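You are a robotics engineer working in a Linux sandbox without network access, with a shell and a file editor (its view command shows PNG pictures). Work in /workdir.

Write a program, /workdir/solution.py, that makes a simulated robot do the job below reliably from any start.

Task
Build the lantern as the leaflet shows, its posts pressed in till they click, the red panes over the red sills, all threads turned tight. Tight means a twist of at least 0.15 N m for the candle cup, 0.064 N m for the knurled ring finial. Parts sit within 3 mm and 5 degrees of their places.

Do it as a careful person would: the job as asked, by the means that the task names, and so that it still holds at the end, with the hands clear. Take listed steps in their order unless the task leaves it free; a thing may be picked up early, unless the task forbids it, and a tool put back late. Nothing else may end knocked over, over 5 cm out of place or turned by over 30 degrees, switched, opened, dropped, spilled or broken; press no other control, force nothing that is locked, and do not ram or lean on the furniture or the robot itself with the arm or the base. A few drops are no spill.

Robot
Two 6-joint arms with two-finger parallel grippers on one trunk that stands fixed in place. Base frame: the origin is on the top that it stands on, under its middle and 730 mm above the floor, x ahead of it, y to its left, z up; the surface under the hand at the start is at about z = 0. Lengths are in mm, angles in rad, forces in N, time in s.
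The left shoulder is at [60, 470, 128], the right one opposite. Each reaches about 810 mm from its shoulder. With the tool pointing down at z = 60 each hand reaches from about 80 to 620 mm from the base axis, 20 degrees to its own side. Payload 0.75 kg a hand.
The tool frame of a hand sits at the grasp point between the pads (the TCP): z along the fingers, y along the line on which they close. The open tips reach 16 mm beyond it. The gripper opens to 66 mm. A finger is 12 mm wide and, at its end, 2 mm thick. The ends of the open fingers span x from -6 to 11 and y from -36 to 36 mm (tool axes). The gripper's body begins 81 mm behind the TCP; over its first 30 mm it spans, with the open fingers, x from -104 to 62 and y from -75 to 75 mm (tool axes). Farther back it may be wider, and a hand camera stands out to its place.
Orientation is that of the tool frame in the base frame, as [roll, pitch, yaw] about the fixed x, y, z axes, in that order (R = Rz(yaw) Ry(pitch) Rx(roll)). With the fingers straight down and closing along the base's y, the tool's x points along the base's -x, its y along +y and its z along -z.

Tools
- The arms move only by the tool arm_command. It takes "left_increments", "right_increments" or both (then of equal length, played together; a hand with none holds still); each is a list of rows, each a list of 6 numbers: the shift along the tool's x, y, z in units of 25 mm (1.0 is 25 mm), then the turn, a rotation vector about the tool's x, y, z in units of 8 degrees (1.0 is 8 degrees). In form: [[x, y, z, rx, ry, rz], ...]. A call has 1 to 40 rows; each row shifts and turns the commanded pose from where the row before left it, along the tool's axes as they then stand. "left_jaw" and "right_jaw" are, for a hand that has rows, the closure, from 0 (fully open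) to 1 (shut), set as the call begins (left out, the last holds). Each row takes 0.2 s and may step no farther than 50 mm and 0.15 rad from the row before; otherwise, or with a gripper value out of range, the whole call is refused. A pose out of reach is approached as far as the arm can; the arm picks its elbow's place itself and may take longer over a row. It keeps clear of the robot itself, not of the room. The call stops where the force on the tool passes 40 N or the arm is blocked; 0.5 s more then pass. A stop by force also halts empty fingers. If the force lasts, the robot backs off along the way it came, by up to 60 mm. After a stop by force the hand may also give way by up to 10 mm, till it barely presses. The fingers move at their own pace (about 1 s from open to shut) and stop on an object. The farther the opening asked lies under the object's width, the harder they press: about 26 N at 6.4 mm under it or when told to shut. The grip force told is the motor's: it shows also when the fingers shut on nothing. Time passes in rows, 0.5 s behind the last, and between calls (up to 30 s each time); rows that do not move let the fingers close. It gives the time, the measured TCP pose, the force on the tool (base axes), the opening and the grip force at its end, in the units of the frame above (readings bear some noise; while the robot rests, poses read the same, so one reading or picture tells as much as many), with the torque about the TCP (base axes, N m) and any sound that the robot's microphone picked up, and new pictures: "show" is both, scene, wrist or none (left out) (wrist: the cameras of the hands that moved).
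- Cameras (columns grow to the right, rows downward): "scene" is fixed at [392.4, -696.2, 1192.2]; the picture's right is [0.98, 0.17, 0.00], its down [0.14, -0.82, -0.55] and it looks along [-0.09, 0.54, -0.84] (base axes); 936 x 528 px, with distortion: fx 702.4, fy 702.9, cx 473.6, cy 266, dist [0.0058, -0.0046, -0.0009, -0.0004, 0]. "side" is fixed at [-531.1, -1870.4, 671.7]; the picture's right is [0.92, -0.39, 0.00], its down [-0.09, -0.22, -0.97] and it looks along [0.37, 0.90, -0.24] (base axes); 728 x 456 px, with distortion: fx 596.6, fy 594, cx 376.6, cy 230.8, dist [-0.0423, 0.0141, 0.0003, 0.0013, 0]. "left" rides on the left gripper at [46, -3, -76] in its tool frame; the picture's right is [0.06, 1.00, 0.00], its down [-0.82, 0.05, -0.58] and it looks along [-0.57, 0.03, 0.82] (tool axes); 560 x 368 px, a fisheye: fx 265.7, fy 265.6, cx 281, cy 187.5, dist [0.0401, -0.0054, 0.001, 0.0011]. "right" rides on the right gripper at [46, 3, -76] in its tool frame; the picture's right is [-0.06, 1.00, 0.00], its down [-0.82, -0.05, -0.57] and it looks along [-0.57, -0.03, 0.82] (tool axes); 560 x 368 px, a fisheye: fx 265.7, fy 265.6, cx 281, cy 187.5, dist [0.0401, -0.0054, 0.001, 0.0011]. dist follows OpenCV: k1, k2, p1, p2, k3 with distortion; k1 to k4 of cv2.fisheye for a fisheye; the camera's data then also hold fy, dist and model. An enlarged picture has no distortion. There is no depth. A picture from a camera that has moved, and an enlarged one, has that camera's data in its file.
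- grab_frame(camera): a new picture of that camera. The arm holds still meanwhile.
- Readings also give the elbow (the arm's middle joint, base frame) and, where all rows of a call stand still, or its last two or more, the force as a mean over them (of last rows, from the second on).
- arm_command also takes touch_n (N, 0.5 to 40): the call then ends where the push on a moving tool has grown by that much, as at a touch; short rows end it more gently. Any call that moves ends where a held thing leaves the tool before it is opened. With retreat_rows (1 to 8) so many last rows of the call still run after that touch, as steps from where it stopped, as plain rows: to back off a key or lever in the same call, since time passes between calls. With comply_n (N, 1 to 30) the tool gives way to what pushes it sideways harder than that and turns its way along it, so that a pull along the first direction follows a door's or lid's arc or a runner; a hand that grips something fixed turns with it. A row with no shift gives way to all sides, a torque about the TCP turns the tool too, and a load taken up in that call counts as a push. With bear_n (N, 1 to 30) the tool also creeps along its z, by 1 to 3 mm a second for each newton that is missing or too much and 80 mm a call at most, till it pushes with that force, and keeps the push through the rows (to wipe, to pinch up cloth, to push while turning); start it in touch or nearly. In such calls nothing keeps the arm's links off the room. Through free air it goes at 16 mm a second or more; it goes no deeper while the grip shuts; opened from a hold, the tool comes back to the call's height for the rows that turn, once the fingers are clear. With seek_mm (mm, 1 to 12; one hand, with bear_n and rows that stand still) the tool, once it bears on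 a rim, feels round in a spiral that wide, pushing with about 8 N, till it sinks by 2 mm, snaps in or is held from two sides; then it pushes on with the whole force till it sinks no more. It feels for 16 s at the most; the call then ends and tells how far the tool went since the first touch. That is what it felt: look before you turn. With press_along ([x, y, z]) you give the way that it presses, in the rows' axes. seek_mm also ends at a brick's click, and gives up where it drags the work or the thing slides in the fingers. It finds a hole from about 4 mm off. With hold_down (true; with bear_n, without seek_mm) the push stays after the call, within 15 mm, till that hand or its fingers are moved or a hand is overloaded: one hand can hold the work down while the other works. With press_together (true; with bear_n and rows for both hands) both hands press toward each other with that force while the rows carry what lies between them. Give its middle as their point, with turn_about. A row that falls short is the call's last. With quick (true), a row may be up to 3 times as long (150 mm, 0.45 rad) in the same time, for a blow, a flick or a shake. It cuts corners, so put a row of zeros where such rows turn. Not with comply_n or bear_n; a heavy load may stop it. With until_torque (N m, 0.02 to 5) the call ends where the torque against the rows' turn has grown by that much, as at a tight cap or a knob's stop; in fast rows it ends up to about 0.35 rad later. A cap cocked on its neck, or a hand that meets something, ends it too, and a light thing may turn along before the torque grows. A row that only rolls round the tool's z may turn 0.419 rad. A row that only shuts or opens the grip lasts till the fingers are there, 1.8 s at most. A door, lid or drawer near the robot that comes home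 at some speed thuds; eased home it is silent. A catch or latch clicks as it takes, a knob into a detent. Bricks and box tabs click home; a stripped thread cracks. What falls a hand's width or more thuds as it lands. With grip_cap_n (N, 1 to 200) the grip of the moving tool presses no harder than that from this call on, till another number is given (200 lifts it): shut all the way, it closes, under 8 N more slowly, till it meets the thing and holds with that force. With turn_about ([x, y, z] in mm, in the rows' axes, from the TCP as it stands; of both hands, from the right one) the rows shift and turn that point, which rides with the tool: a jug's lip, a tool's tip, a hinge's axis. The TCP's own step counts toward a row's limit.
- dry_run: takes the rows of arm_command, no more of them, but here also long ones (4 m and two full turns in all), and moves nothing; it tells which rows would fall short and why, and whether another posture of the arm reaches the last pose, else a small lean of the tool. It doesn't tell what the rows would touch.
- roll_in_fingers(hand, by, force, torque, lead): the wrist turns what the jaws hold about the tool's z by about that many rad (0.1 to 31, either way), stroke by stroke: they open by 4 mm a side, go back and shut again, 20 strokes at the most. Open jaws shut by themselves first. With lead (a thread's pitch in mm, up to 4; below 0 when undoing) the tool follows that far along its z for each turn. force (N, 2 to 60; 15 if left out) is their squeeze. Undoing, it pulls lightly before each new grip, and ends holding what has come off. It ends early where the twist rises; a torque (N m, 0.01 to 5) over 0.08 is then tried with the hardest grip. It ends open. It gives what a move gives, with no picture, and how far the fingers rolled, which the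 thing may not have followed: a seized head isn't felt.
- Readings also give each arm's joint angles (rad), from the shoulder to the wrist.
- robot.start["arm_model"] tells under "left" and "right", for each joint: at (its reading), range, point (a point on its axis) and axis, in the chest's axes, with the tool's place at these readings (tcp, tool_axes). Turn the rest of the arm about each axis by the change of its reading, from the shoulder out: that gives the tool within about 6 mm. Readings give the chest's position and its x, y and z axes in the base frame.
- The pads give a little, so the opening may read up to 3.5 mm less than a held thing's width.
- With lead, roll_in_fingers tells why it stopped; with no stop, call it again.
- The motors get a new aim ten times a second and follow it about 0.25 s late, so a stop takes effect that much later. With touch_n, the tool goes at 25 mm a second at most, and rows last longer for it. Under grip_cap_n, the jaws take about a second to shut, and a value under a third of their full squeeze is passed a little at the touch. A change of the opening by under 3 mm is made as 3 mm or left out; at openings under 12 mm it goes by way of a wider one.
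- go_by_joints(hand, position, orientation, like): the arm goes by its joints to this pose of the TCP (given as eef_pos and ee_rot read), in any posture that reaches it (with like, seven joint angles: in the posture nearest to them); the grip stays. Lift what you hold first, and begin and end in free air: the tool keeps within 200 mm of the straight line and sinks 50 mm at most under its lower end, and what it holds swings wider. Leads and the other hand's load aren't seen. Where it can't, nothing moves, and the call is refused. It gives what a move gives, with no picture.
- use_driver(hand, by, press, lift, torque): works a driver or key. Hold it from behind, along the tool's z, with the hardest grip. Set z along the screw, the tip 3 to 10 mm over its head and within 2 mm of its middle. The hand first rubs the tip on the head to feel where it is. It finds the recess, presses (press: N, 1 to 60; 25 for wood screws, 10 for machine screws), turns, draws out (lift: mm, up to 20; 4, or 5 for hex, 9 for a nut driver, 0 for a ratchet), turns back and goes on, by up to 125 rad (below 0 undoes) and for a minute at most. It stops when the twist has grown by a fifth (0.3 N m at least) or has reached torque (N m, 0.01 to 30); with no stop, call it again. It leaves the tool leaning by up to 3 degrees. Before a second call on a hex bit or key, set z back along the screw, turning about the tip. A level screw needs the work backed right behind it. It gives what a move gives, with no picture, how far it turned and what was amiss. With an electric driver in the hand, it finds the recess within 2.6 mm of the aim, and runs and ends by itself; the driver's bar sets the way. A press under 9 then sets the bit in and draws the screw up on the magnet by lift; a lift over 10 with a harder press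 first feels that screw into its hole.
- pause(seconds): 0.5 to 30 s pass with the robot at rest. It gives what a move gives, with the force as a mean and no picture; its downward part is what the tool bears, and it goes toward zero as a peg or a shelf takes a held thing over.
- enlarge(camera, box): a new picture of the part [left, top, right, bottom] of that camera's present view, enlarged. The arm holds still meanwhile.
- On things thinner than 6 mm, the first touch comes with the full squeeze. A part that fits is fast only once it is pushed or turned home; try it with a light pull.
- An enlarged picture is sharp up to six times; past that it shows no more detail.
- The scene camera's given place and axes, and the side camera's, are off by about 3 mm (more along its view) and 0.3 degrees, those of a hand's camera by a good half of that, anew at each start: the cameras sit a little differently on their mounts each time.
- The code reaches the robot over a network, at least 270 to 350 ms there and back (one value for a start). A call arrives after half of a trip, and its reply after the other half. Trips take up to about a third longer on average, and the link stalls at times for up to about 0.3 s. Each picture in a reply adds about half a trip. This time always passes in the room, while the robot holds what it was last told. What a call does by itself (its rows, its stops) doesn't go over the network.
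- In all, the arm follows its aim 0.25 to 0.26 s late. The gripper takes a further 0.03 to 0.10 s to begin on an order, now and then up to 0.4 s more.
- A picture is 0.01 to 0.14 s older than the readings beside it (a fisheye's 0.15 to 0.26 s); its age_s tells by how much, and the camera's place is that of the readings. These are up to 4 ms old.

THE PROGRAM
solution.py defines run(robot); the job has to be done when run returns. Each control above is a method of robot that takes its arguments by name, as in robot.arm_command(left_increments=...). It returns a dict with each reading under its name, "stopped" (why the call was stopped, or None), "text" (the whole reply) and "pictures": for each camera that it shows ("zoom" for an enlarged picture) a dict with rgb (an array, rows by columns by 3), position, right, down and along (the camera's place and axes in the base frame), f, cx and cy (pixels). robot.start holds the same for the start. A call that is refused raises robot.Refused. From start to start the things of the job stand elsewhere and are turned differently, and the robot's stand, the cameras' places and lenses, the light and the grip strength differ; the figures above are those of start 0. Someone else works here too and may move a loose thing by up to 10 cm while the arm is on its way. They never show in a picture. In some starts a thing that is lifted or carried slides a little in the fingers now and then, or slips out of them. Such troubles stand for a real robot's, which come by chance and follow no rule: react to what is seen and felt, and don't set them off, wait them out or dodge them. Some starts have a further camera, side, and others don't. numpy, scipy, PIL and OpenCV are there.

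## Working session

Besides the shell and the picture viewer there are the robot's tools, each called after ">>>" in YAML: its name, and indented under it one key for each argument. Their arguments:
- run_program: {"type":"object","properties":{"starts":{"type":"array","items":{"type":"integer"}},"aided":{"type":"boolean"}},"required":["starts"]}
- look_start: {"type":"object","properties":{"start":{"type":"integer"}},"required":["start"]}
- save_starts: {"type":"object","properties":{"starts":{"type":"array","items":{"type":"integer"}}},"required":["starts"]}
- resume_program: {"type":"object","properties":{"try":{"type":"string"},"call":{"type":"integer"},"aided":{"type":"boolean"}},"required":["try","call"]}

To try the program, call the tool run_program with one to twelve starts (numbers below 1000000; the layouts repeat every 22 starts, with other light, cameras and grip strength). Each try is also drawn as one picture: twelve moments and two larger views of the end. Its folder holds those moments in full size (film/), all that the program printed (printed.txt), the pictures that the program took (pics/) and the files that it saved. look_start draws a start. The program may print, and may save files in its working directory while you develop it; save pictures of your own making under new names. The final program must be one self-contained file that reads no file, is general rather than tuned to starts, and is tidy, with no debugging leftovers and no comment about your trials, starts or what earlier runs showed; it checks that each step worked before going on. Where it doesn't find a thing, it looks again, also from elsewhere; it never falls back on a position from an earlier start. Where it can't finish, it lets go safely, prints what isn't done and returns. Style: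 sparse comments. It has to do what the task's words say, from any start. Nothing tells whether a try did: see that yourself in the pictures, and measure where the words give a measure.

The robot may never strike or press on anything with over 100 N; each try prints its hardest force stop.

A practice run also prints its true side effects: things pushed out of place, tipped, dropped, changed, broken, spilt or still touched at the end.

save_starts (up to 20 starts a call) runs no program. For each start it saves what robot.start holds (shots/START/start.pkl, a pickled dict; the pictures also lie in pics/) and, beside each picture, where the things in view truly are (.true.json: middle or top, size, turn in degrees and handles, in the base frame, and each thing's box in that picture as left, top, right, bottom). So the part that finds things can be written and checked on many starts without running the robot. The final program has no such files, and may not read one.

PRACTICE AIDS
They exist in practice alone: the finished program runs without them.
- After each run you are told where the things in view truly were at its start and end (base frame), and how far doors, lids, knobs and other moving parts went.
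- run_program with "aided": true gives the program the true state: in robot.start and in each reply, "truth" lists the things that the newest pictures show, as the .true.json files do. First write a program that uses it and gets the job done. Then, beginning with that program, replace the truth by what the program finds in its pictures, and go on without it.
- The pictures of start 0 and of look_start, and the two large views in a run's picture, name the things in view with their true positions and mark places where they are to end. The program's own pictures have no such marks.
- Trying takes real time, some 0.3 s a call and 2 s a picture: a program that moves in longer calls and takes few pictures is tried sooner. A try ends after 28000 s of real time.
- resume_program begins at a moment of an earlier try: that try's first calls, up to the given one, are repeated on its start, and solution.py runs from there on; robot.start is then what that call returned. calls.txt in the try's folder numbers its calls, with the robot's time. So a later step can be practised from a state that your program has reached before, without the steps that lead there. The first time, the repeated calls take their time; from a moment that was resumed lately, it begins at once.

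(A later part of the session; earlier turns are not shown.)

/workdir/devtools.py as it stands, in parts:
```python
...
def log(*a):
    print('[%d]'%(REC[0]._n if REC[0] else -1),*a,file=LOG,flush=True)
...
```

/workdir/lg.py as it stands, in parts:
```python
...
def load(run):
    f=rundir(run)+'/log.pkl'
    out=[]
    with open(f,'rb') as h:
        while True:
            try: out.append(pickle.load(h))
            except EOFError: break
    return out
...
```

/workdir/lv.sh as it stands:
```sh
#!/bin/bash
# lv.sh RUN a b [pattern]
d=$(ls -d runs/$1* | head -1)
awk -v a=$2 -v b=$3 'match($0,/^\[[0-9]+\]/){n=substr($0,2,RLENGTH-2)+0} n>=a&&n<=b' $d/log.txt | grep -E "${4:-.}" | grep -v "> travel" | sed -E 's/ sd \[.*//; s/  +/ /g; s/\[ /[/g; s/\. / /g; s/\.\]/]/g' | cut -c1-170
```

```bash
cd /workdir && cat cl.py; cat > t23.py <<'EOF'
import pickle,sys,numpy as np
np.set_printoptions(precision=1,suppress=True,linewidth=200)
def calls(run):
    f=open('runs/%s/log.pkl'%run,'rb'); out={}
    try:
        while True:
            c=pickle.load(f); c['r'].pop('pictures',None); out[c['n']]=c
    except EOFError: pass
    return out
if __name__=='__main__':
    C=calls(sys.argv[1]); a,b=int(sys.argv[2]),int(sys.argv[3]); h=sys.argv[4]
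    q0=None
    for n in range(a,b+1):
        r=C[n]['r']
        if h+'_eef_pos' not in r: continue
        q=np.array(r[h+'_joint angles'])*1000
        print(n,C[n]['name'][:5],len(C[n]['kw'].get(h+'_increments',[])),np.array(r[h+'_eef_pos']),(np.array(r[h+'_ee_rot'])*57.3+[0,180,180])%360-180,np.array(r[h+'_contact_force']),np.array(r[h+'_torque'])*100,q.round() if q0 is None else (q-q0).round())
        q0=q
EOF
python t23.py 027_start113 152 190 right; echo; python t23.py 027_start113 214 237 right
```

```text
from dev import *
L={e['n']:e for e in load(sys.argv[1])}
for n in range(int(sys.argv[2]),int(sys.argv[3])+1):
    e=L[n]; r=e['r']
    if e['name']!='arm_command': print(n,e['name']); continue
    h='left' if 'left_increments' in e['kw'] else 'right'; rows=np.array(e['kw'][h+'_increments'])
    print(n,h,len(rows),'sum',(rows.sum(0)*[25,25,25,8,8,8]).round(1),'t',r['clock'],'q',np.array(r[h+'_joint angles']).round(3).tolist(),'p',r[h+'_eef_pos'],'F',r[h+'_contact_force'],[l[:200] for l in r['text'].split('\n') if not l.startswith(('right','chest','left','clock'))])
152 arm_c 1 [377.7 -18.9  56.8] [ 1.1  0.7 13.3] [ 2.3  3.7 -0.6] [-2.  0.  0.] [  949.   784.     0.   927.    23.  1428. -2429.]
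154 arm_c 6 [377.6 -19.7  52.4] [ 1.2  0.8 13.4] [4.1 5.3 0.2] [-14.   6.   1.] [ -1.   0.   0.  15.   3. -16.  -6.]
155 arm_c 3 [376.5 -19.2  50. ] [ 1.4  0.8 13.6] [1.7 2.8 1.6] [-3.  2.  0.] [  1.  -2.   0.  11.   2. -12.   0.]
156 arm_c 8 [376.5 -18.5  50.2] [  0.3   1.2 -17.7] [-1.1 -2.9  0. ] [11. 14.  6.] [  2.  10.   0. -18.  -7.  15. 550.]
157 arm_c 5 [376.2 -18.2  50.2] [  0.2   1.4 -25.7] [-3.2 -4.7 -1.7] [-6. -9.  4.] [  0.   0.   0.  -1.   2.   2. 138.]
158 arm_c 5 [376.6 -18.   50.2] [ -0.2   1.3 -33.6] [-3.4 -3.6 -0.2] [23. -7.  0.] [  0.   4.   0.  -9.   0.   5. 140.]
159 arm_c 5 [377.2 -17.2  50.2] [ -0.2   1.3 -41.7] [3.4 5.1 0.6] [-31.  37.   6.] [  0.   2.   0.  -2.   0.   0. 139.]
160 arm_c 5 [377.3 -17.3  50.2] [ -0.2   1.3 -49.8] [ 4.2  6.6 -0.6] [-22.  38.   5.] [  0.  -4.   0.   6.  -2.  -7. 143.]
161 arm_c 5 [377.2 -17.6  50.3] [ -0.6   1.1 -57.7] [-2.6 -4.1 -1.9] [16. -5.  3.] [  0.   4.   0.  -6.   0.   7. 138.]
162 arm_c 5 [377.2 -17.1  50.2] [ -0.7   1.2 -65.7] [-1.9 -2.3 -2.4] [  8. -12.   1.] [  0.   0.   0.   2.   3.  -3. 140.]
163 arm_c 5 [377.3 -17.4  50.2] [ -0.8   1.  -73.9] [-5.5 -5.1 -3.8] [24. -5.  2.] [  0.   0.   0.   0.  -1.   2. 141.]
164 arm_c 5 [377.5 -17.4  50.1] [ -1.2   0.7 -81.7] [-1.3 -0.8  1.3] [-14. -10.   4.] [  0.   7.   0. -12.   0.  12. 138.]
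165 arm_c 5 [377.6 -17.4  50.1] [ -1.1   0.8 -89.9] [4.9 6.6 0.8] [-15.  35.   4.] [  0.  -7.   0.  12.   0. -14. 141.]
166 arm_c 5 [377.9 -17.4  50.1] [ -1.1   0.6 -98. ] [-4.9 -7.2  0. ] [26. 15.  3.] [ -2.   0.   0.  -2.   0.   0. 142.]
167 arm_c 5 [378.2 -17.3  50. ] [  -1.4    0.  -105.9] [-3.  -3.7  0.3] [-7. 14.  7.] [  0.  10.   0. -17.   0.  17. 138.]
168 arm_c 5 [378.4 -17.3  50. ] [  -1.3    0.  -114. ] [ 2.6  3.4 -0.3] [-3. 37.  7.] [  0.  -3.   0.   3.   0.  -3. 139.]
169 arm_c 5 [378.7 -17.5  50. ] [  -1.3   -0.2 -121.9] [ 3.7  3.2 -0.2] [-6. 18.  4.] [  0.   0.   0.   2.   0.  -2. 138.]
170 arm_c 5 [378.9 -17.7  50. ] [  -1.3   -0.2 -130.2] [4.8 5.3 0.7] [-17.  23.   7.] [ -1.  -4.   0.   5.   0.  -7. 145.]
171 arm_c 5 [379.1 -17.8  50. ] [  -1.2   -0.3 -138. ] [ 1.6  3.  -1.1] [-11.   8.   5.] [  0.   0.   0.   0.   0.   0. 136.]
172 arm_c 5 [379.2 -18.1  49.9] [  -1.1   -0.5 -146.1] [ 0.4 -0.8 -1.6] [-13.  -6.   4.] [  0.   0.   0.   2.  -2.   0. 142.]
173 arm_c 5 [379.5 -18.1  50.1] [  -1.1   -0.6 -154.3] [ 2.1  2.2 -6.4] [-10.   5.   0.] [  0.   0.   0.  -2.   2.   0. 141.]
174 arm_c 5 [379.7 -18.3  50.7] [  -1.    -0.8 -162.2] [ 1.1 -1.  -7.7] [-2.  1.  0.] [  0.   0.   0.   0.   0.   2. 140.]
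175 arm_c 5 [379.3 -18.5  50.2] [  -0.9   -0.9 -169.8] [ 3.2  5.5 -0.3] [-37.  11.   2.] [ -2.  -3.   0.   9.   0.  -7. 130.]
176 arm_c 5 [379.6 -18.8  50.2] [  -0.7   -0.9 -177.9] [3.4 4.5 1.3] [-38.  17.   4.] [  0.   0.   0.   0.  -2.   0. 142.]
177 arm_c 5 [378.8 -18.9  50.7] [ -0.6  -1.5 174.2] [-0.8 -1.  -8.1] [-8. -5.  7.] [ -2.   0.   0.  -2.   9.   5. 136.]
178 arm_c 5 [379.4 -19.8  50.1] [ -0.4  -1.4 166. ] [ 1.8  2.7 -0.1] [-14.  12.   6.] [  0.  -2.   0.   4.  -4.  -3. 143.]
179 arm_c 5 [379.8 -19.5  50.1] [ -0.3  -1.3 157.9] [-0.2  0.  -3.3] [-31.  24.   6.] [  0.   0.   0.   0.  -2.  -2. 140.]
180 arm_c 5 [379.7 -19.7  50.1] [ -0.   -1.3 149.5] [ 2.7  4.2 -1.5] [-3. 26.  5.] [  0.   0.   0.   0.   0.   2. 148.]
181 arm_c 5 [379.6 -19.9  50. ] [ -0.1  -1.4 141.6] [ 4.2  6.2 -0.9] [-39.  35.   4.] [  0.  -4.   0.   8.   2.  -9. 138.]
182 arm_c 5 [380.  -19.9  50. ] [  0.4  -1.2 133.9] [0.7 0.7 0. ] [ 11. -15.   6.] [  0.   6.   0. -10.  -3.  10. 134.]
183 arm_c 5 [379.7 -20.1  49.9] [  0.4  -1.4 125.9] [4.  6.3 0.3] [-15. -11.   4.] [  0.  -6.   0.   9.   3.  -8. 138.]
184 arm_c 5 [379.5 -20.2  49.9] [  0.5  -1.3 117.8] [ 7.1  9.3 -0.2] [-17.  19.   2.] [  0.  -1.   0.   5.   0.  -4. 142.]
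185 arm_c 5 [379.5 -20.4  49.9] [  0.7  -1.1 109.4] [-0.8  0.3 -3.1] [16.  2.  2.] [  0.  -2.   0.   2.  -2.   0. 146.]
186 arm_c 5 [379.1 -20.6  49.9] [  0.8  -1.  101.4] [ 7.5  9.1 -0.4] [-11.  47.   4.] [  2.  -2.   0.   3.  -1.  -2. 142.]
187 arm_c 4 [378.4 -21.5  50.2] [ 1.1 -0.8 98.4] [-5.1 -7.3 -3.2] [ 24. -16.   4.] [-2.  0.  0. -2.  1.  6. 52.]
188 arm_c 3 [379.1 -20.6  50.2] [ 0.9 -1.  98. ] [-1.7 -1.4 -1. ] [ 9. -6. -2.] [ 0.  0.  0.  0.  0. -4.  7.]
189 arm_c 40 [378.3 -18.7  53.9] [ 1.2  0.4 13.4] [ 4.6  5.9 -0.3] [-4.  2. -4.] [    5.    -3.     0.    -5.    -5.     2. -4801.]
190 arm_c 1 [378.3 -18.7  53.9] [ 1.2  0.4 13.4] [ 5.2  5.7 -0.7] [-1.  1. -2.] [ 0.  0.  0.  0.  0.  0. -2.]

215 arm_c 3 [376.8 -20.   52. ] [ 1.   0.9 14.3] [ 4.7  7.5 -0.2] [ 8. 19.  4.] [  949.   784.     0.   944.    23.  1414. -2447.]
216 arm_c 5 [376.8 -19.8  51.9] [0.9 1.  6.3] [3.5 4.5 4. ] [-21.   7.   6.] [  0.   0.   0.   0.   1.  -2. 140.]
217 arm_c 5 [376.7 -19.6  51.8] [ 0.9  0.9 -2. ] [2.  2.  4.3] [-1. 12.  3.] [  2.  -4.   0.   7.  -3.  -7. 146.]
218 arm_c 5 [376.5 -19.6  51.8] [  0.8   1.  -10. ] [-4.8 -5.5 -0.6] [ 5. -1.  7.] [  0.   0.   0.  -2.   0.   0. 140.]
219 arm_c 5 [376.5 -19.4  51.7] [  0.6   1.1 -18. ] [-5.2 -5.9  0.2] [12. -8.  5.] [  0.   2.   0.  -1.   0.   2. 140.]
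220 arm_c 5 [376.6 -19.2  51.7] [  0.4   1.1 -25.8] [-3.2 -5.7  0.9] [ 18. -16.   3.] [  0.   2.   0.  -2.   0.   1. 137.]
221 arm_c 5 [376.6 -18.9  51.6] [  0.1   1.3 -34. ] [0.6 1.7 5.7] [-14.   5.   3.] [  0.   3.   0.  -9.   0.   7. 142.]
222 arm_c 5 [376.7 -18.7  51.6] [  0.    1.3 -41.7] [-3.  -4.1  1.1] [-16.   6.   5.] [  0.   0.   0.   0.   0.  -1. 136.]
223 arm_c 5 [376.9 -18.5  51.6] [ -0.3   1.2 -50. ] [-5.2 -6.5  0.1] [ 30. -15.   4.] [  0.   4.   0.  -5.   0.   5. 143.]
224 arm_c 5 [377.1 -18.4  51.6] [ -0.4   1.2 -57.5] [-0.3 -0.9  0.4] [-10.   7.   6.] [  0.   0.   0.   0.   0.   0. 131.]
225 arm_c 5 [377.6 -18.2  51.8] [ -0.5   1.1 -65.6] [1.6 1.4 1.1] [-25.  22.  20.] [  0.   0.   0.   0.   0.  -2. 143.]
226 pause 0 [377.6 -18.2  51.8] [ -0.5   1.1 -65.7] [1.8 1.8 1.6] [-29.  30.  18.] [0. 0. 0. 0. 0. 0. 0.]
227 pause 0 [377.6 -18.2  51.8] [ -0.5   1.1 -65.7] [1.1 2.  1.7] [-29.  28.  18.] [0. 0. 0. 0. 0. 0. 2.]
228 pause 0 [377.6 -18.2  51.8] [ -0.5   1.1 -65.8] [0.8 1.4 3.2] [-28.  32.  15.] [0. 0. 0. 0. 0. 0. 0.]
229 arm_c 5 [377.8 -18.   51.7] [ -0.6   1.1 -73.1] [1.6 0.1 4.4] [-22.  17.  26.] [ -2.   0.   0.   0.   0.  -2. 129.]
230 pause 0 [377.8 -18.   51.7] [ -0.6   1.1 -73.2] [0.4 1.  4.7] [-23.  21.  26.] [0. 0. 0. 0. 0. 0. 0.]
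231 pause 0 [377.8 -18.   51.7] [ -0.6   1.1 -73.2] [1.1 1.2 4.3] [-25.  18.  23.] [0. 0. 0. 0. 0. 0. 0.]
232 pause 0 [377.9 -18.   51.7] [ -0.6   1.1 -73.3] [1.  1.2 4.4] [-24.  20.  23.] [0. 0. 0. 0. 0. 0. 2.]
233 arm_c 5 [378.1 -18.1  51.7] [ -0.7   1.  -81.2] [-3.3 -4.9 -0.2] [14.  2. 28.] [  0.   0.   0.   0.   0.   2. 138.]
234 pause 0 [378.1 -18.2  51.7] [ -0.7   0.9 -81.2] [-4.8 -5.1  1. ] [18. -6. 27.] [ 2.  0.  0. -2. -2.  0.  1.]
235 pause 0 [378.1 -18.2  51.7] [ -0.7   0.9 -81.3] [-3.5 -5.1  0.6] [22. -5. 26.] [0. 0. 0. 0. 0. 0. 0.]
236 pause 0 [378.1 -18.2  51.7] [ -0.7   0.9 -81.3] [-4.5 -5.9  0.1] [ 19. -17.  22.] [0. 0. 0. 0. 0. 0. 0.]
237 arm_c 3 [378.3 -18.1  51.5] [ -0.6   0.9 -81.3] [1.9 2.4 1.1] [-11.   7.   0.] [ 0.  0.  0.  0.  0. -2.  0.]
```

```bash
cd /workdir && for d in runs/026* runs/027*; do n=$(grep -m1 "STEP 1 " $d/log.txt | sed 's/^\[\([0-9]*\)\].*/\1/'); echo -n "$d: "; ./lv.sh $(basename $d) 0 $n "=measure|=swing.* w 4|=track" | awk '/=measure/{if(c)printf "%s:%d ",m,c; m=$3;c=0} /=swing/{c++} /=track/{t=$0} END{printf "%s:%d  %s\n",m,c,t}'; done
```

```text
runs/026_start75: 4.05:1 3.39:1 2.61:1 1.89:1 1.09:23 0.26:11  [172] =track [0 -0 0 0 0 0]
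runs/026_start76: 4.05:1 3.29:1 2.53:1 1.76:1 1.02:27 0.21:11  [201] =track [0 0 0 0 0 0]
runs/026_start78: 4.13:1 3.33:1 2.60:1 1.80:1 1.07:25 0.31:9  [187] =track [1.1 -2 0 0 0 -1.2]
runs/026_start79: 4.05:1 3.29:1 2.53:1 1.81:1 1.06:25 0.25:9  [195] =track [-0 0 0 0 0 0]
runs/026_start80: 4.12:1 3.32:1 2.62:1 1.80:1 1.12:25 0.30:9  [204] =track [0 -0 0 0 0 -0]
runs/026_start82: 4.04:1 3.31:1 2.55:1 1.80:1 1.05:25 0.24:9  [197] =track [-0 -0 0 0 0 -0]
runs/026_start84: 4.01:1 3.24:1 2.46:1 1.66:1 0.81:35 0.11:8  [188] =track [0 -0 0 0 0 -0]
runs/026_start87: 3.91:1 3.18:1 2.39:1 1.67:1 0.90:31 0.11:10  [176] =track [-0 -0 0 0 0 -0]
runs/026_start88: 4.08:1 3.41:1 2.59:1 1.87:1 1.14:22 0.40:14  [200] =track [-0 0 0 0 0 0]
runs/026_start90: 3.97:1 3.27:1 2.45:1 1.68:1 0.91:31 0.11:8  [188] =track [-0 -0 0 0 0 0]
runs/026_start92: 4.03:1 3.33:1 2.46:1 1.76:1 0.97:28 0.27:10  [172] =track [-0 0 0 0 0 0]
runs/026_start93: 4.03:1 3.42:1 2.70:1 1.91:1 1.15:20 0.32:14  [176] =track [1.9 -0.5 0 0 0 -1 ]
runs/027_start103: 4.05:1 3.29:1 2.50:1 1.69:1 0.96:30 0.25:11  [190] =track [0 0 0 0 0 -0]
runs/027_start105: 4.10:1 3.35:1 2.62:1 1.82:1 1.01:26 0.28:8  [194] =track [0 0 0 0 0 0]
runs/027_start107: 4.05:1 3.29:1 2.52:1 1.74:1 0.96:29 0.22:9  [169] =track [0 0 0 0 0 -0]
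runs/027_start108: 4.09:1 3.37:1 2.59:1 1.82:1 1.03:25 0.30:9  [207] =track [-0 0 0 0 0 0]
runs/027_start111: 4.05:1 3.33:1 2.56:1 1.79:1 1.11:26 0.32:15  [209] =track [0.3 -1.5 0 0 0 -17.4]
runs/027_start113: 3.92:1 3.20:1 2.50:1 1.65:1 0.89:32 0.06:12  [242] =track [0.4 -1 0 0 0 -25.5]
runs/027_start114: 4.08:1 3.27:1 2.50:1 1.80:1 1.01:27 0.18:9  [182] =track [0 0 0 0 0 0]
runs/027_start94: 4.05:1 3.32:1 2.57:1 1.82:1 1.06:24 0.26:12  [201] =track [0 -0 0 0 0 0]
runs/027_start95: 3.98:1 3.30:1 2.55:1 1.79:1 1.02:26 0.18:10  [177] =track [2 -2.1 0 0 0 -0.4]
runs/027_start96: 4.14:1 3.41:1 2.65:1 1.90:1 1.19:21 0.43:12  [189] =track [2.6 -3.1 0 0 0 -0.9]
runs/027_start98: 4.12:1 3.41:1 2.59:1 1.84:1 1.07:24 0.34:10  [180] =track [-2.6 -0.7 -0 0 0 0.1]
runs/027_start99: 4.03:1 3.31:1 2.54:1 1.74:1 0.98:28 0.28:13  [210] =track [0.9 -0.3 0 0 0 -1.9]
```

```bash
cd /workdir && ./lv.sh 027_start111 0 47 "guesses|agreed|confirm|FOUND" | head -80; for d in runs/026* runs/027*; do echo -n "$d: "; grep "=agreed" $d/log.txt | sed -E 's/.*=agreed ([a-z ]*) ([0-9.]*) .*/\1 \2;/' | tr '\n' ' '; echo; done
```

```text
[5] guesses dome 0.81/0.89[508, 401, 60] 0.81/0.89[508, 401, 60]
[6] guesses dome 0.80/0.89[508, 402, 61] 0.79/0.89[508, 402, 60]
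[7] guesses dome 0.43/0.52[390, 33, 52] 0.38/0.44[382, 46, 62]
[7] guesses crown ring 0.92/0.99[464, 200, 14] 0.91/0.99[464, 200, 13]
[8] guesses crown ring 0.88/0.93[463, 201, 15] 0.88/0.93[464, 201, 15]
[9] guesses crown ring 0.28/0.36[510, 402, 14] 0.31/0.32[533, 396, 5]
[9] guesses candle 0.42/0.68[518, 427, 27] 0.33/0.57[517, 375, 28]
[10] guesses candle 0.28/0.36[516, 427, 22] 0.27/0.35[513, 426, 35]
[11] guesses candle 0.28/0.35[512, 379, 24] 0.27/0.31[513, 378, 34]
[11] guesses candle cup 0.53/0.71[558, 407, 17] 0.52/0.68[555, 407, 18]
[12] guesses candle cup 0.23/0.42[559, 394, 22] 0.27/0.34[565, 404, 15]
[13] guesses candle cup 0.29/0.57[558, 31, 17] 0.33/0.43[563, 28, 16]
[13] guesses finial 0.41/0.61[508, 167, 21] 0.39/0.57[570, 396, 11]
[14] guesses finial 0.17/0.30[508, 169, 20] 0.14/0.32[508, 166, 18]
[15] guesses finial 0.21/0.32[562, 394, 21] 0.19/0.31[556, 402, 15]
[15] > confirm left crown ring 
[18] guesses crown ring 0.89/0.95[464, 200, 15] 0.89/0.94[464, 200, 15]
[18] =agreed crown ring 0.90 [464 201 15]
[18] > confirm left dome 
[21] guesses dome 0.80/0.85[508, 402, 60] 0.80/0.85[508, 402, 60]
[21] =agreed dome 0.83 [508 402 60]
[23] guesses candle 0.38/0.69[333, 320, 40] 0.40/0.60[255, 449, 24]
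[24] guesses candle 0.33/0.48[340, 318, 39] 0.25/0.49[340, 317, 41]
[25] guesses candle 0.62/0.77[259, 445, 37] 0.60/0.72[258, 445, 36]
[25] guesses candle cup 0.64/0.76[254, 449, 15] 0.60/0.75[254, 449, 15]
[26] guesses candle cup 0.90/0.96[255, 449, 15] 0.90/0.96[255, 449, 15]
[27] guesses candle cup 0.12/0.73[431, 185, 32] 0.18/0.25[419, 189, 28]
[27] guesses finial 0.31/0.54[234, 410, 22] 0.30/0.51[273, 450, 13]
[27] > confirm left candle cup 
[30] guesses candle cup 0.88/0.94[255, 449, 16] 0.87/0.94[255, 449, 16]
[30] =agreed candle cup 0.91 [255 449 15]
[30] > confirm left candle 
[32] guesses candle 0.53/0.68[265, 441, 31] 0.35/0.48[262, 445, 34]
[32] =agreed candle 0.64 [260 444 39]
[34] guesses finial 0.39/0.64[404, 181, 21] 0.31/0.52[418, 163, 23]
[35] guesses finial 0.17/0.52[393, 169, 24] 0.24/0.35[396, 165, 27]
[37] guesses finial 0.62/0.84[236, -36, 18] 0.62/0.79[235, -36, 18]
[38] guesses finial 0.48/0.68[236, -33, 22] 0.47/0.68[236, -33, 22]
[39] guesses finial 0.40/0.58[243, 167, 24] 0.36/0.54[243, 162, 23]
[39] > confirm left finial 
[42] guesses finial 0.80/0.86[234, -35, 23] 0.79/0.85[234, -35, 23]
[42] =agreed finial 0.69 [236 -33 23]
[47] FOUND dome (array([508., 402., 60]), 1)
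[47] FOUND crown ring (array([464., 201., 15]), 0)
[47] FOUND candle (array([260., 444., 39]), 1)
[47] FOUND candle cup (array([255., 449., 15]), 0)
[47] FOUND finial (array([236., -33., 23]), 104)
runs/026_start75: crown ring 0.88; dome 0.82; candle cup 0.89; finial 0.61; candle 0.71; 
runs/026_start76: crown ring 0.91; dome 0.76; candle cup 0.92; finial 0.35; finial 0.76; candle 0.65; candle cup 0.89; brass pane 0.48; brass pane 0.49; brass pane 0.55; brass pane 0.61; brass pane 0.60; brass pane 0.44; brass pane 0.44; brass pane 0.69; brass pane 0.84; brass pane 0.65; brass pane 0.70; brass pane 0.58; brass pane 0.59; brass pane 0.50; brass pane 0.56; brass pane 0.76; 
runs/026_start78: crown ring 0.87; dome 0.82; candle cup 0.92; finial 0.60; candle 0.71; finial 0.62; 
runs/026_start79: crown ring 0.90; dome 0.85; candle cup 0.92; finial 0.65; candle 0.64; 
runs/026_start80: crown ring 0.92; dome 0.85; candle cup 0.88; candle 0.40; candle 0.75; finial 0.70; 
runs/026_start82: crown ring 0.90; dome 0.79; candle cup 0.91; finial 0.66; candle 0.35; candle 0.67; 
runs/026_start84: crown ring 0.90; dome 0.86; candle 0.27; candle cup 0.84; finial 0.75; candle 0.81; 
runs/026_start87: crown ring 0.93; dome 0.80; candle cup 0.84; candle 0.32; candle 0.29; candle 0.72; finial 0.73; 
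runs/026_start88: crown ring 0.88; dome 0.82; candle cup 0.91; finial 0.69; candle 0.76; crown ring 0.88; 
runs/026_start90: crown ring 0.90; dome 0.81; candle cup 0.92; finial 0.67; candle 0.77; 
runs/026_start92: crown ring 0.86; candle cup 0.83; dome 0.76; candle 0.43; finial 0.62; candle 0.56; 
runs/026_start93: dome 0.88; crown ring 0.87; candle 0.41; candle cup 0.89; candle 0.69; finial 0.56; 
runs/027_start103: crown ring 0.90; dome 0.83; candle 0.34; candle cup 0.89; finial 0.75; candle 0.80; 
runs/027_start105: dome 0.82; crown ring 0.83; candle cup 0.91; candle 0.34; finial 0.63; candle 0.67; 
runs/027_start107: crown ring 0.87; dome 0.79; candle cup 0.86; finial 0.67; candle 0.76; 
runs/027_start108: crown ring 0.90; dome 0.84; candle cup 0.91; candle 0.31; candle 0.31; candle 0.30; finial 0.72; candle 0.76; 
runs/027_start111: crown ring 0.90; dome 0.83; candle cup 0.91; candle 0.64; finial 0.69; candle 0.66; 
runs/027_start113: crown ring 0.93; candle cup 0.89; dome 0.84; finial 0.70; candle 0.80; 
runs/027_start114: candle cup 0.82; crown ring 0.83; dome 0.73; finial 0.36; candle 0.56; finial 0.61; 
runs/027_start94: crown ring 0.90; finial 0.33; dome 0.36; dome 0.89; candle cup 0.90; finial 0.69; candle 0.74; 
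runs/027_start95: crown ring 0.91; dome 0.83; candle cup 0.92; finial 0.64; candle 0.30; candle 0.75; candle 0.82; 
runs/027_start96: crown ring 0.85; dome 0.75; candle cup 0.91; finial 0.62; candle 0.64; candle cup 0.85; finial 0.70; 
runs/027_start98: crown ring 0.89; dome 0.76; candle cup 0.90; finial 0.35; finial 0.72; candle 0.63; 
runs/027_start99: crown ring 0.93; dome 0.83; candle cup 0.91; finial 0.69; candle 0.74; 
```

```bash
cd /workdir && ./lv.sh 027_start94 405 440 "trouble|=take|!!|STEP|agreed|=sight_in|^\[[0-9]*\] >" | head -40; python cl.py 027_start94 413 416 | cut -c1-330; echo; ./lv.sh 027_start95 178 215 "trouble|=take|!!|STEP|agreed|=sight_in" | head -20;  python cl.py 027_start95 186 188| cut -c1-330; echo; ./lv.sh 027_start96 60 100 "trouble|=take|!!|STEP|agreed|=sight_in" | head -20; python cl.py 027_start96 68 70| cut -c1-330; ./lv.sh 027_start96 718 780 "trouble|=take|!!|STEP|agreed|=sight_in" | head -20; python cl.py 027_start96 726 728| cut -c1-330
```

```text
[405] > withdraw left
[406] > track right
[407] > verify right 
[407] > sight_in post right 
[408] =sight_in post 0.8110199789153206 [0.5 0.8 0.4 0.5 -0.4 -0.1]
[408] STEP 7 post
[408] > mount 
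[408] > take post left 
[408] > approach post left 
[416] !! left stopped: stopped in row 7 (left hand): the held thing left the tool; the commanded pose is now the measured one heard: None
[416] ! trouble in take the left arm was stopped in row 7 (left hand): the held thing left the tool; the commanded pose is now the measured one
[416] ! trouble in mount the left arm was stopped in row 7 (left hand): the held thing left the tool; the commanded pose is now the measured one
[416] > free left
[418] > withdraw left
[419] > free right
[419] > track left
[420] > vantage left 
[422] > mount 
[422] > recover_part post 
[422] > sight_in post 
[422] > vantage left 
[424] =sight_in post 0.9196279495462387 [0.1 -0.6 0.7 -0.1 0.2 0.9]
[424] > take post left 
[424] > approach post left 
[433] =take post left lean 30 w 17.6 hold [0.3 -0.6 -0.8 0.2 -0.5 -0.2]
[433] > insert left 
[433] > bring left 
[434] > line_up left 
[435] > vantage right 
[438] > vantage right 
[440] > vantage right 
413 grab_frame
414 left 7 sum [ 4.5 -1.4 23.8  0.5 -1.5 -0.9] t 1038.2 q [0.483, -0.058, 0.0, 2.091, 0.325, 1.552, -2.686] p [233.7, 306.9, 126.4] F [0.8, 0.1, 2.5] []
415 left 3 sum [0. 0. 0. 0. 0. 0.] t 1040.0 q [0.485, -0.058, 0.0, 2.091, 0.325, 1.552, -2.686] p [233.6, 306.8, 126.4] F [0.5, 0.4, 1.2] []
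416 left 8 sum [-22.3   3.5 -40.   -0.8   1.5   0.8] t 1042.0 q [0.483, -0.105, 0.0, 2.018, 0.326, 1.674, -2.653] p [232.3, 307.6, 161.5] F [0.0, -0.5, -3.7] ['stopped in row 7 (left hand): the held thing left the tool; the commanded pose is now the measured one']

[178] =sight_in candle cup 0.7597895123072468 [0.1 0 -0 -0 -0.2 0 ]
[178] STEP 1 candle
[186] =take candle right lean 20 w 34.3 hold [1.2 -0.3 -1.5 0.1 0 -0 ]
[188] !! right stopped: stopped in row 7 (right hand): the held thing left the tool; the commanded pose is now the measured one heard: None
[188] ! trouble in travel the right arm was stopped in row 7 (right hand): the held thing left the tool; the commanded pose is now the measured one
[188] ! trouble in bring the right arm was stopped in row 7 (right hand): the held thing left the tool; the commanded pose is now the measured one
[188] ! trouble in insert the right arm was stopped in row 7 (right hand): the held thing left the tool; the commanded pose is now the measured one
[188] ! trouble in mount the right arm was stopped in row 7 (right hand): the held thing left the tool; the commanded pose is now the measured one
[200] =agreed candle 0.82 [211 -372 24]
[211] =take candle right lean 20 w 34.6 hold [0.4 0 -1.1 -0 -0 -0 ]
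186 grab_frame
187 left 17 sum [  45.4  262.2 -193.7    4.2  -13.8   28.9] t 517.9 q [0.387, -0.302, 0.0, 1.766, 0.04, 1.436, 0.033] p [347.1, 344.0, 270.3] F [3.8, -2.0, 1.8] []
188 right 36 sum [-208.3 -200.3  -84.4   24.1   -3.9  125.7] t 521.1 q [0.48, -0.311, 0.0, 2.115, 0.061, 1.639, -2.501] p [229.4, -368.3, 172.0] F [1.2, 0.4, 0.7] ['stopped in row 7 (right hand): the held thing left the tool; the commanded pose is now the measured one']

[60] STEP 0 candle cup
[69] =take candle cup left lean 0 w 42.7 hold [-0 0.5 -0.1 0.1 -0 0 ]
[70] !! left stopped: stopped in row 10 (left hand): the held thing left the tool; the commanded pose is now the measured one heard: None
[70] ! trouble in travel the left arm was stopped in row 10 (left hand): the held thing left the tool; the commanded pose is now the measured one
[70] ! trouble in bring the left arm was stopped in row 10 (left hand): the held thing left the tool; the commanded pose is now the measured one
[70] ! trouble in insert the left arm was stopped in row 10 (left hand): the held thing left the tool; the commanded pose is now the measured one
[70] ! trouble in mount the left arm was stopped in row 10 (left hand): the held thing left the tool; the commanded pose is now the measured one
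[79] =agreed candle cup 0.85 [339 440 25]
[88] =take candle cup left lean 10 w 41.4 hold [-1 0.4 -1.1 -0.1 0.3 0 ]
68 left 7 sum [ -6.8  -3.  -31.    0.1  -1.8   0.6] t 239.8 q [-0.307, -0.518, 0.0, 2.653, 0.112, 1.009, -0.26] p [215.3, 499.6, 59.0] F [0.0, 0.7, -3.7] []
69 grab_frame
70 left 27 sum [-294.1 -406.5   27.3   -0.2    7.5   40.6] t 244.2 q [0.183, -0.07, 0.0, 1.969, 0.103, 1.246, -0.044] p [373.3, 392.2, 136.1] F [-0.8, -0.1, -0.8] ['stopped in row 10 (left hand): the held thing left the tool; the commanded pose is now the measured one']
[726] =take finial right lean 80 w 22.7 hold [-0.1 0.3 -1 4.2 -0.3 0.8]
[728] !! right stopped: stopped in row 6 (right hand): the held thing left the tool; the commanded pose is now the measured one heard: None
[728] ! trouble in travel the right arm was stopped in row 6 (right hand): the held thing left the tool; the commanded pose is now the measured one
[728] ! trouble in bring the right arm was stopped in row 6 (right hand): the held thing left the tool; the commanded pose is now the measured one
[728] ! trouble in insert the right arm was stopped in row 6 (right hand): the held thing left the tool; the commanded pose is now the measured one
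[728] ! trouble in mount the right arm was stopped in row 6 (right hand): the held thing left the tool; the commanded pose is now the measured one
[741] =agreed finial 0.70 [188 -70 15]
[749] =take finial right lean 70 w 22.4 hold [-0.1 0.3 0.7 -5 -0.5 -2 ]
726 grab_frame
727 left 13 sum [142.2 197.9 -54.8  -7.    2.2 -20.4] t 1659.0 q [0.37, -0.302, 0.0, 1.759, 0.117, 1.424, 0.009] p [347.0, 333.9, 274.7] F [2.4, -2.2, 1.7] []
728 right 38 sum [  64.9 -206.2 -299.2   13.8  -97.9   15.7] t 1662.2 q [1.428, 0.614, 0.0, 0.99, -0.389, 1.765, -0.855] p [201.6, -8.4, 149.5] F [-0.4, 0.1, -0.2] ['stopped in row 6 (right hand): the held thing left the tool; the commanded pose is now the measured one']
```

```bash
cd /workdir && for d in runs/027*; do echo "== $d"; grep -E "! trouble" $d/log.txt | cut -c1-110 | awk '{k=$1} k!=p{print} {p=k}'; grep -c UNPLACED $d/log.txt; grep "=enters" $d/log.txt | grep False | cut -c1-60; n=$(grep -m1 "STEP 16 " $d/log.txt | sed 's/^\[\([0-9]*\)\].*/\1/'); ./lv.sh $(basename $d) $n 9999 "=measure|=lag|=stroke True" | awk '{printf "%s%s ",($2=="=lag"?"L":""),$3}'; echo; done
```

```text
== runs/027_start103
4
6.09 6.20 6.25 5.90 5.58 5.20 4.76 4.32 4.02 3.68 3.26 2.75 2.46 2.23 1.91 1.54 0.84 0.94 0.72 L0.00 0.82 L0.44 0.66 L0.43 0.35 L0.43 0.36 L0.48 0.62 L0.46 0.69 L0.46 0.56 L0.29 0.44 L-0.00 0.80 L-0.00 True 
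== runs/027_start105
1
6.30 6.36 6.12 5.85 5.67 5.32 4.96 4.33 4.04 3.73 3.23 2.91 2.75 2.49 2.11 1.71 1.06 1.01 0.97 L0.00 0.84 L0.42 0.62 L0.48 0.77 L0.47 0.84 L0.37 0.95 L0.27 0.90 L0.00 0.74 L0.00 True 
== runs/027_start107
2
5.89 6.39 6.34 5.81 5.43 5.04 4.45 4.30 3.72 3.50 3.03 2.52 2.36 1.92 1.59 0.67 1.69 1.56 L0.00 0.91 L0.45 0.57 L0.45 0.46 L0.42 0.57 L0.45 0.74 L0.43 0.79 L0.45 0.91 L0.41 0.77 L0.17 0.55 L-0.01 True 
== runs/027_start108
3
[233]   =enters candle False
[708]   =enters dome False
[716]   =enters dome False
6.26 6.22 6.01 5.75 5.43 5.00 4.73 4.45 3.92 3.59 3.34 2.99 2.61 2.37 2.16 1.74 1.54 1.04 0.71 L0.00 0.53 L0.50 0.50 L0.46 0.27 L0.39 0.22 L0.47 0.12 L0.46 0.50 L0.40 0.52 L0.42 0.46 L0.50 0.67 L0.46 0.39 L0.28 0.58 L-0.11 0.70 L0.15 True 
== runs/027_start111
[59] ! trouble in travel no clear way for the left arm
[163] ! trouble in tighten the candle cup is not where it was
[212] ! trouble in approach the candle is not where it was
2
[73]   =enters candle cup False
6.15 6.11 6.09 5.82 5.64 5.30 5.07 4.80 4.47 4.21 3.85 3.50 3.25 2.81 2.47 2.10 1.85 1.53 0.58 0.28 0.41 L0.00 0.52 L0.42 0.60 L0.41 0.43 L0.47 0.44 L0.46 0.27 L0.41 0.36 L0.56 0.33 L0.35 0.54 L0.47 0.56 L0.15 0.68 L0.17 True 
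== runs/027_start113
[191] ! trouble in tighten the candle cup is not where it was
7
[359]   =enters post False
6.20 6.34 5.83 5.66 5.14 4.94 4.56 4.29 3.86 3.59 3.29 2.79 2.50 2.15 1.75 1.53 1.97 1.64 L0.00 1.47 L0.48 0.80 L0.44 0.61 L0.43 0.45 L0.44 0.45 L0.44 0.49 L0.48 0.47 L0.49 0.41 L0.46 0.36 L0.48 0.27 L0.40 0.16 L0.43 0.40 L0.41 0.32 L0.53 0.30 L0.43 0.42 L0.27 0.45 L0.01 0.40 L-0.03 True 
== runs/027_start114
2
[72]   =enters candle cup False
5.72 6.08 6.20 6.15 5.74 5.28 4.85 4.40 4.03 3.60 3.21 2.94 2.67 2.28 1.92 1.61 0.74 0.90 0.74 L0.00 0.54 L0.36 0.52 L0.50 0.56 L0.46 0.79 L0.47 0.77 L0.46 0.66 L0.43 0.51 L0.47 0.72 L0.16 0.81 L0.18 True 
== runs/027_start94
[416] ! trouble in take the left arm was stopped in row 7 (left hand): the held thing left the tool; the comma
2
6.31 6.65 6.09 5.69 5.31 4.92 4.53 3.96 3.63 3.40 3.02 2.40 2.06 1.75 1.59 1.01 0.70 L0.00 0.53 L0.40 0.35 L0.41 0.32 L0.52 0.43 L0.44 0.27 L0.42 0.29 L0.44 0.23 L0.47 0.32 L0.47 0.37 L0.34 0.50 L0.59 0.63 L0.17 0.50 L0.23 0.63 L0.05 0.70 L-0.06 True 
== runs/027_start95
[188] ! trouble in travel the right arm was stopped in row 7 (right hand): the held thing left the tool; the c
2
6.41 6.29 6.08 5.63 5.24 4.73 4.29 3.99 3.65 3.23 2.97 2.50 2.15 1.79 1.54 1.16 0.67 L0.00 0.79 L0.45 0.72 L0.43 0.75 L0.47 0.55 L0.40 0.53 L0.44 0.45 L0.45 0.39 L0.44 0.51 L0.47 0.48 L0.44 0.51 L0.44 0.42 L0.39 0.42 L0.44 0.38 L0.40 0.61 L0.28 0.77 L0.00 
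== runs/027_start96
[70] ! trouble in travel the left arm was stopped in row 10 (left hand): the held thing left the tool; the com
[728] ! trouble in travel the right arm was stopped in row 6 (right hand): the held thing left the tool; the c
2
[648]   =enters brass pane False
6.24 6.40 6.11 5.90 5.39 4.99 4.64 4.12 3.66 3.33 2.76 2.55 2.11 1.80 1.36 1.31 0.51 L0.00 0.19 L0.44 0.33 L0.46 0.04 L0.45 0.25 L0.47 -0.02 L0.45 -0.32 L0.45 -0.40 L0.36 -0.37 L0.36 -0.13 L0.28 -0.12 L0.01 -0.19 L0.00 True 
== runs/027_start98
7
6.41 6.65 6.27 5.82 5.39 5.05 4.79 4.39 3.97 3.60 3.23 2.74 2.47 1.30 1.53 0.80 L0.00 0.52 L0.45 0.39 L0.45 0.15 L0.45 0.04 L0.44 -0.11 L0.43 0.01 L0.45 0.24 L0.46 0.08 L0.46 0.18 L0.45 -0.11 L0.45 -0.26 L0.45 0.01 L0.41 -0.02 L0.45 -0.01 L0.43 -0.23 L0.14 -0.12 L0.00 True 
== runs/027_start99
2
6.32 6.31 5.94 5.75 5.60 5.15 4.51 4.25 3.78 3.34 3.00 2.51 2.25 1.90 1.48 1.25 1.44 0.61 L0.00 0.50 L0.45 0.60 L0.46 0.08 L0.45 0.08 L0.37 0.07 L0.46 0.37 L0.29 0.14 L-0.01 -0.04 L0.01 True 
```

View /workdir/runs/027_start107/film.png

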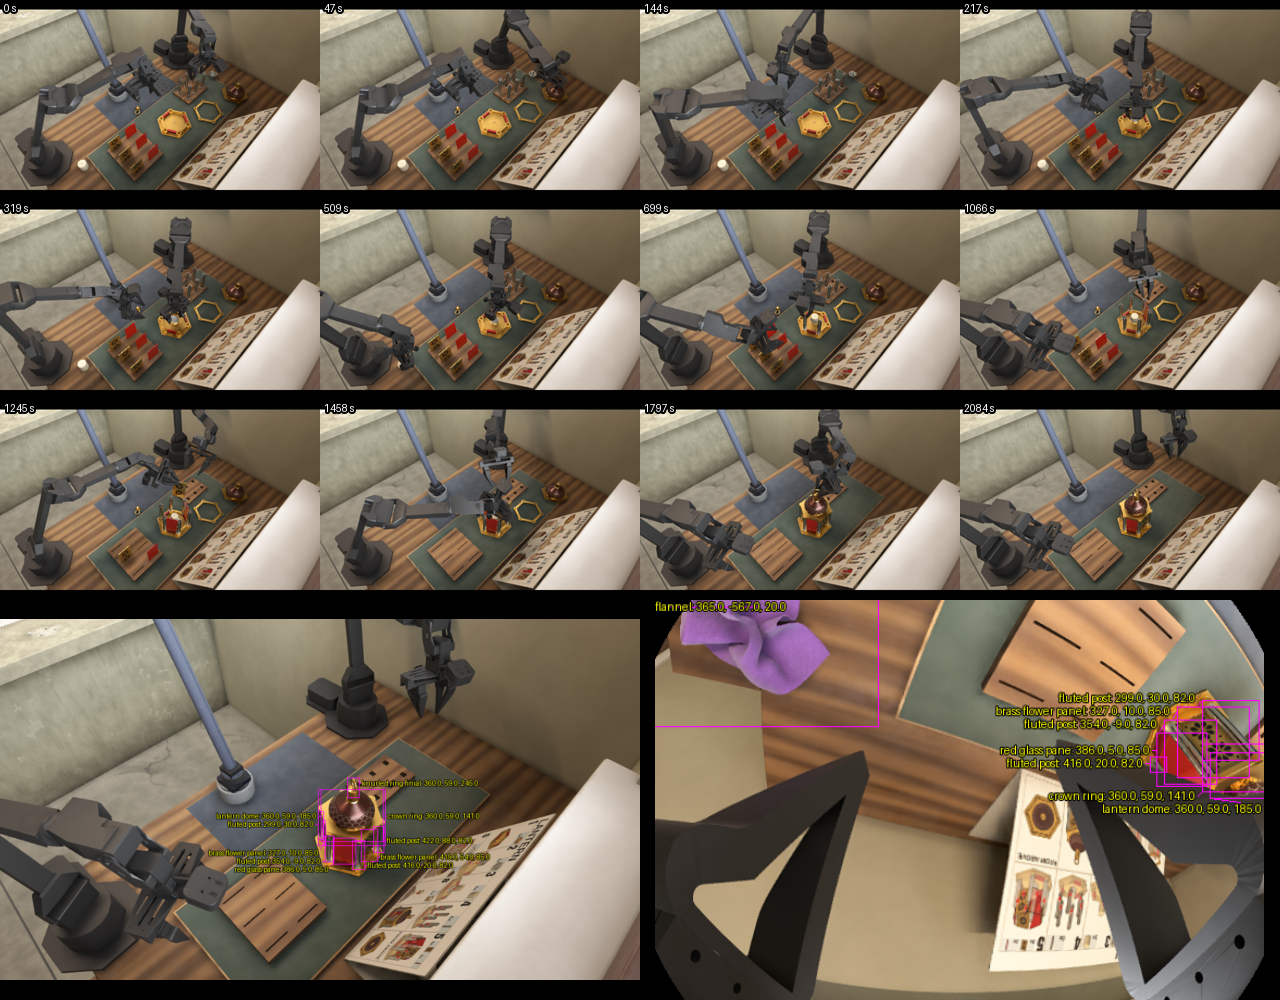

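```bash
cd /workdir && grep -h "!!" runs/027*/log.txt | sed 's/.*heard: //' | sort | uniq -c; for r in 111 114 108; do grep -E "=lag" runs/027_start$r/log.txt | tail -5 | tr '\n' ' '; echo; done; cat runv.py; ./lv.sh 027_start111 965 995 | cut -c1-140; python t23.py 027_start111 965 992 left
```

```text
      4 None
     72 snap
[962]   =lag 0.56 [969]   =lag 0.35 [975]   =lag 0.47 [981]   =lag 0.15 [991]   =lag 0.17 
[805]   =lag 0.46 [810]   =lag 0.43 [815]   =lag 0.47 [820]   =lag 0.16 [827]   =lag 0.18 
[913]   =lag 0.50 [918]   =lag 0.46 [924]   =lag 0.28 [930]   =lag -0.11 [935]   =lag 0.15 
from dev import *
def views(run):
    L={e['n']:e for e in load(run)}; V,F=pickle.load(open(rundir(run)+'/fits.pkl','rb')); out={}
    for n,T,bl,th in V:
        v=View(pic(L[n])); v.T=T; v.blockers=[(eval(s),U,m) for s,U,m in bl]; v.n=n; v.zoom=L[n]['name']=='enlarge'; v.cam=L[n]['kw']['camera']
        v.things=[]
        for name,s,U,firm,placed in th:
            t=Thing(name,eval(s),U,None,firm); t.placed=placed; v.things.append(t)
        v.fits=[(eval(s),U,sc) for m,_,s,U,sc in F if m==n]; out[n]=v
    return out
def show(run,ns=None,cols=3,w=560,plain=False,out='v/a.png',kit=True):
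    V=views(run); ims=[]; ns=[n for n in (ns or V) if n in V]
    for n in ns:
        v=V[n]; k=w/v.size[0]
        if plain: im=v.rgb[...,::-1].copy()
        else:
            fs=[(s,U) for s,U,_ in v.fits]; known=[(t.shape,t.T) for t in v.things if not any(t.shape is s and norm(t.T[:3,3]-U[:3,3])<30 for s,U in fs)]
            im=draw(v,known if kit else [],fs,k,step=7,col=(0,255,0))
            for s,U in fs:
                P,D,_=outline(v,s,U,known,4)
                for p in (v.project(P)+.5)*k-.5: cv2.circle(im,(int(p[0]*16),int(p[1]*16)),10,(255,0,255),-1,cv2.LINE_AA,4)
        ims.append(im)
    mont(out,ims,cols,w,labels=ns)
if __name__=='__main__':
    a=sys.argv; show(a[1],eval(a[2]) if len(a)>2 else None,**(eval('dict(%s)'%a[3]) if len(a)>3 else {}))
[965] =grip left (0, 17) 23.8
[967] =grip left (42.2,) 42.3
[967] =stroke False 0.4 lean 20 1
[968] =swing -0.04 w 42.3 [-1 1 0]
[969] look left 0.82/0.71 corr [-0.3 0.8 -0 -0.1 0.1 0 ]
[969] fit KNURL score 0.83/0.68 n 64 x [-0.1 0.2 -0 -0.1 0.2 -0 ]
[969] =measure 0.33
[969] =lag 0.35
[970] settle calls 1 left [-0.9 0.3 -0.3 0.1 0.4 -0.2]
[971] =grip left (0, 17) 23.1
[973] =grip left (42.2,) 42.3
[973] =stroke False 0.4 lean 20 1
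[974] =swing -0.02 w 42.3 [-2 4 -2]
[975] look left 0.83/0.76 corr [0.5 -0.7 0.1 0.1 0 0.1]
[975] fit KNURL score 0.82/0.66 n 65 x [-0.1 0.2 0.2 -0 0 -0 ]
[975] =measure 0.54
[975] =lag 0.47
[976] settle calls 1 left [-0.5 -0.8 -1.2 0.6 0.6 0.1]
[977] =grip left (0, 17) 24.5
[979] =grip left (42.2,) 42.3
[979] =stroke False 0.4 lean 20 1
[980] =swing -0.00 w 42.3 [-3 4 -3]
[981] look left 0.80/0.71 corr [-0 0.1 -0.1 -0 0 0 ]
[981] fit KNURL score 0.80/0.65 n 63 x [-0.3 0.4 0 0.1 0 0 ]
[981] =measure 0.56
[981] =lag 0.15
[986] settle calls 5 left [0.1 0.4 1.1 0 0.2 -0.1]
[987] =grip left (0, 17) 25.5
[989] =grip left (42.2,) 42.7
[989] =stroke False 0.4 lean 20 1
[990] =swing 0.01 w 42.7 [-4 6 -4]
[991] look left 0.79/0.72 corr [0.2 -0.5 0.2 0 0 0.2]
[991] fit KNURL score 0.82/0.64 n 64 x [-0.2 0.4 0.1 -0.1 0.1 -0 ]
[991] =measure 0.68
[991] =lag 0.17
[991] =stroke True 0.0 lean 20 1
[991] > withdraw left
[992] < tighten cpu 12.0
[992] < screw_down cpu 13.2
[992] > track left
[993] fit BOARD score 0.89/0.76 n 295 x [-0.5 0.4 -1.5 -0.1 0.2 0.1]
[993] look left 0.89/0.76 corr [0.5 -0.5 1.5 0.1 -0.2 -0.1]
[993] =track [-3.9 4 0 0 0 -16.4]
[993] > verify left 
[993] > sight_in finial left 
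[994] look left zoom 0.71/0.66 corr [-0.7 -0.2 -2.2 -0 0.2 0.2]
[994] fit KNURL score 0.81/0.71 n 111 x [-0.4 0.2 1 0.7 0.2 -0 ]
[994] =sight_in finial 0.7427168937881786 [-0.2 0.2 0.5 0.7 0.2 -0 ]
[994] < mount cpu 19.3
[994] CHECKPOINT finial cpu 301 real 6905 rss 220
[995] cpu 301.562987301
965 arm_c 3 [375.6  19.2 242.7] [  0.5  19.7 134.1] [ 2.4 -0.9  1.9] [15. 16. -4.] [ 977.  478.    0.  880.  -51. 1447.  171.]
966 arm_c 8 [378.5  18.7 242. ] [  0.4  20.7 108.7] [-6.3  9.3  3.4] [-2. -5.  2.] [ -64.    5.    0.   -4.  175.   -5. -501.]
967 arm_c 3 [379.2  17.3 234.1] [  0.6  20.  108.5] [-3.2  5.1 -0.7] [-1. -6.  4.] [ 0. 14.  0.  0.  0.  0. -5.]
968 arm_c 7 [377.2  18.9 241.3] [  0.5  20.2 134.1] [-1.4  1.3  0.4] [ 0.  2. -4.] [  63.  -26.    0.   21. -175.  -16.  504.]
970 arm_c 7 [375.4  19.5 246.9] [  0.7  20.1 133.8] [-2.1  2.9 -3.1] [-5. -9. -2.] [  0.   0.   0. -19.   4.  19.  -5.]
971 arm_c 3 [374.9  20.6 251. ] [  0.8  20.1 133.9] [ 0.4  0.5 -1.2] [ 9.  5. -2.] [  0.   0.   0. -14.   2.  14.   0.]
972 arm_c 8 [377.3  21.2 248. ] [  0.8  20.8 108.3] [-3.5  4.9  1.9] [11.  2.  3.] [ -68.    9.    0.   -2.  178.    4. -503.]
973 arm_c 3 [377.7  20.3 245.1] [  0.9  20.5 108.3] [-2.1  4.  -1.4] [11.  2.  0.] [0. 5. 0. 0. 1. 0. 0.]
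974 arm_c 7 [376.7  17.5 243.5] [  0.6  19.9 133.8] [-2.1  3.5 -2.2] [-3.  4. -1.] [  69.   -2.    0.    5. -183.  -16.  507.]
976 arm_c 6 [375.4  19.1 246. ] [  0.6  19.7 133.9] [ 3.8 -5.9  1.6] [-3.  3.  1.] [ 0. -3.  0. -1.  0. 10.  0.]
977 arm_c 3 [375.5  19.8 245.7] [  0.5  19.6 133.9] [ 1.1 -2.9 -0.2] [-10.  -1.   0.] [ 0. -4.  0.  3.  0.  0.  0.]
978 arm_c 8 [377.8  19.  242.5] [  0.3  20.4 108.3] [-5.8  7.   0.7] [ -4. -20.  12.] [ -62.   13.    0.   -3.  169.   -3. -501.]
979 arm_c 3 [378.2  18.6 240.8] [  0.4  20.2 108.3] [-1.4  1.6  0. ] [10.  4.  4.] [-2.  3.  0.  0.  2.  0.  0.]
980 arm_c 7 [377.7  20.2 244.6] [  0.3  20.6 133.7] [-2.9  4.1 -2.7] [-7. -1. -1.] [  63.  -28.    0.   33. -176.  -30.  497.]
982 arm_c 6 [375.7  19.9 249.2] [  0.9  20.6 133.8] [-2.1  3.6 -2.8] [-10.  -9.   2.] [  0.   0.   0. -19.   9.  16.  -2.]
983 arm_c 5 [374.9  19.8 244.2] [  1.   20.  133.8] [ 2.6 -5.   2.8] [9. 6. 2.] [ 0.  2.  0. 15.  3. -5.  0.]
984 arm_c 6 [374.6  20.2 252.7] [  1.1  20.5 133.8] [-2.8  3.7 -2.1] [-6. -5.  2.] [  0.  -2.   0. -26.   2.  17.   0.]
985 arm_c 7 [375.6  20.1 244.1] [  0.7  20.1 133.7] [ 2.6 -4.6  3. ] [ 9. 11.  0.] [  0.   2.   0.  26.  -5. -19.   0.]
986 arm_c 6 [375.7  20.5 248.5] [  0.7  20.4 133.8] [-2.8  3.  -2.8] [-6. -7.  2.] [  0.  -2.   0. -12.   0.   9.   0.]
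987 arm_c 3 [375.7  20.4 248.5] [  0.7  20.4 133.8] [-0.9  2.1  0.3] [-9.  2. -2.] [0. 0. 0. 0. 0. 0. 0.]
988 arm_c 8 [377.6  19.7 247.2] [  0.6  21.5 108.7] [-1.9  1.1  2.8] [ 5.  5. 11.] [ -67.    5.    0.    2.  178.   -6. -494.]
989 arm_c 3 [377.7  19.3 245. ] [  0.6  21.3 108.3] [-1.9  2.3 -0.4] [-1.  2.  1.] [ 0.  6.  0.  0.  0.  0. -7.]
990 arm_c 7 [376.3  19.6 243.9] [  0.3  20.1 133.7] [-3.6  5.9 -3.6] [-6. -3.  1.] [  68.   -4.    0.    3. -187.    0.  505.]
992 arm_c 7 [364.1  28.5 288.4] [  0.5  20.5 133.6] [ 0.4  0.2 -3.2] [-10.  -8.   1.] [  11.  -15.    0. -127.    2.  135.    0.]
```

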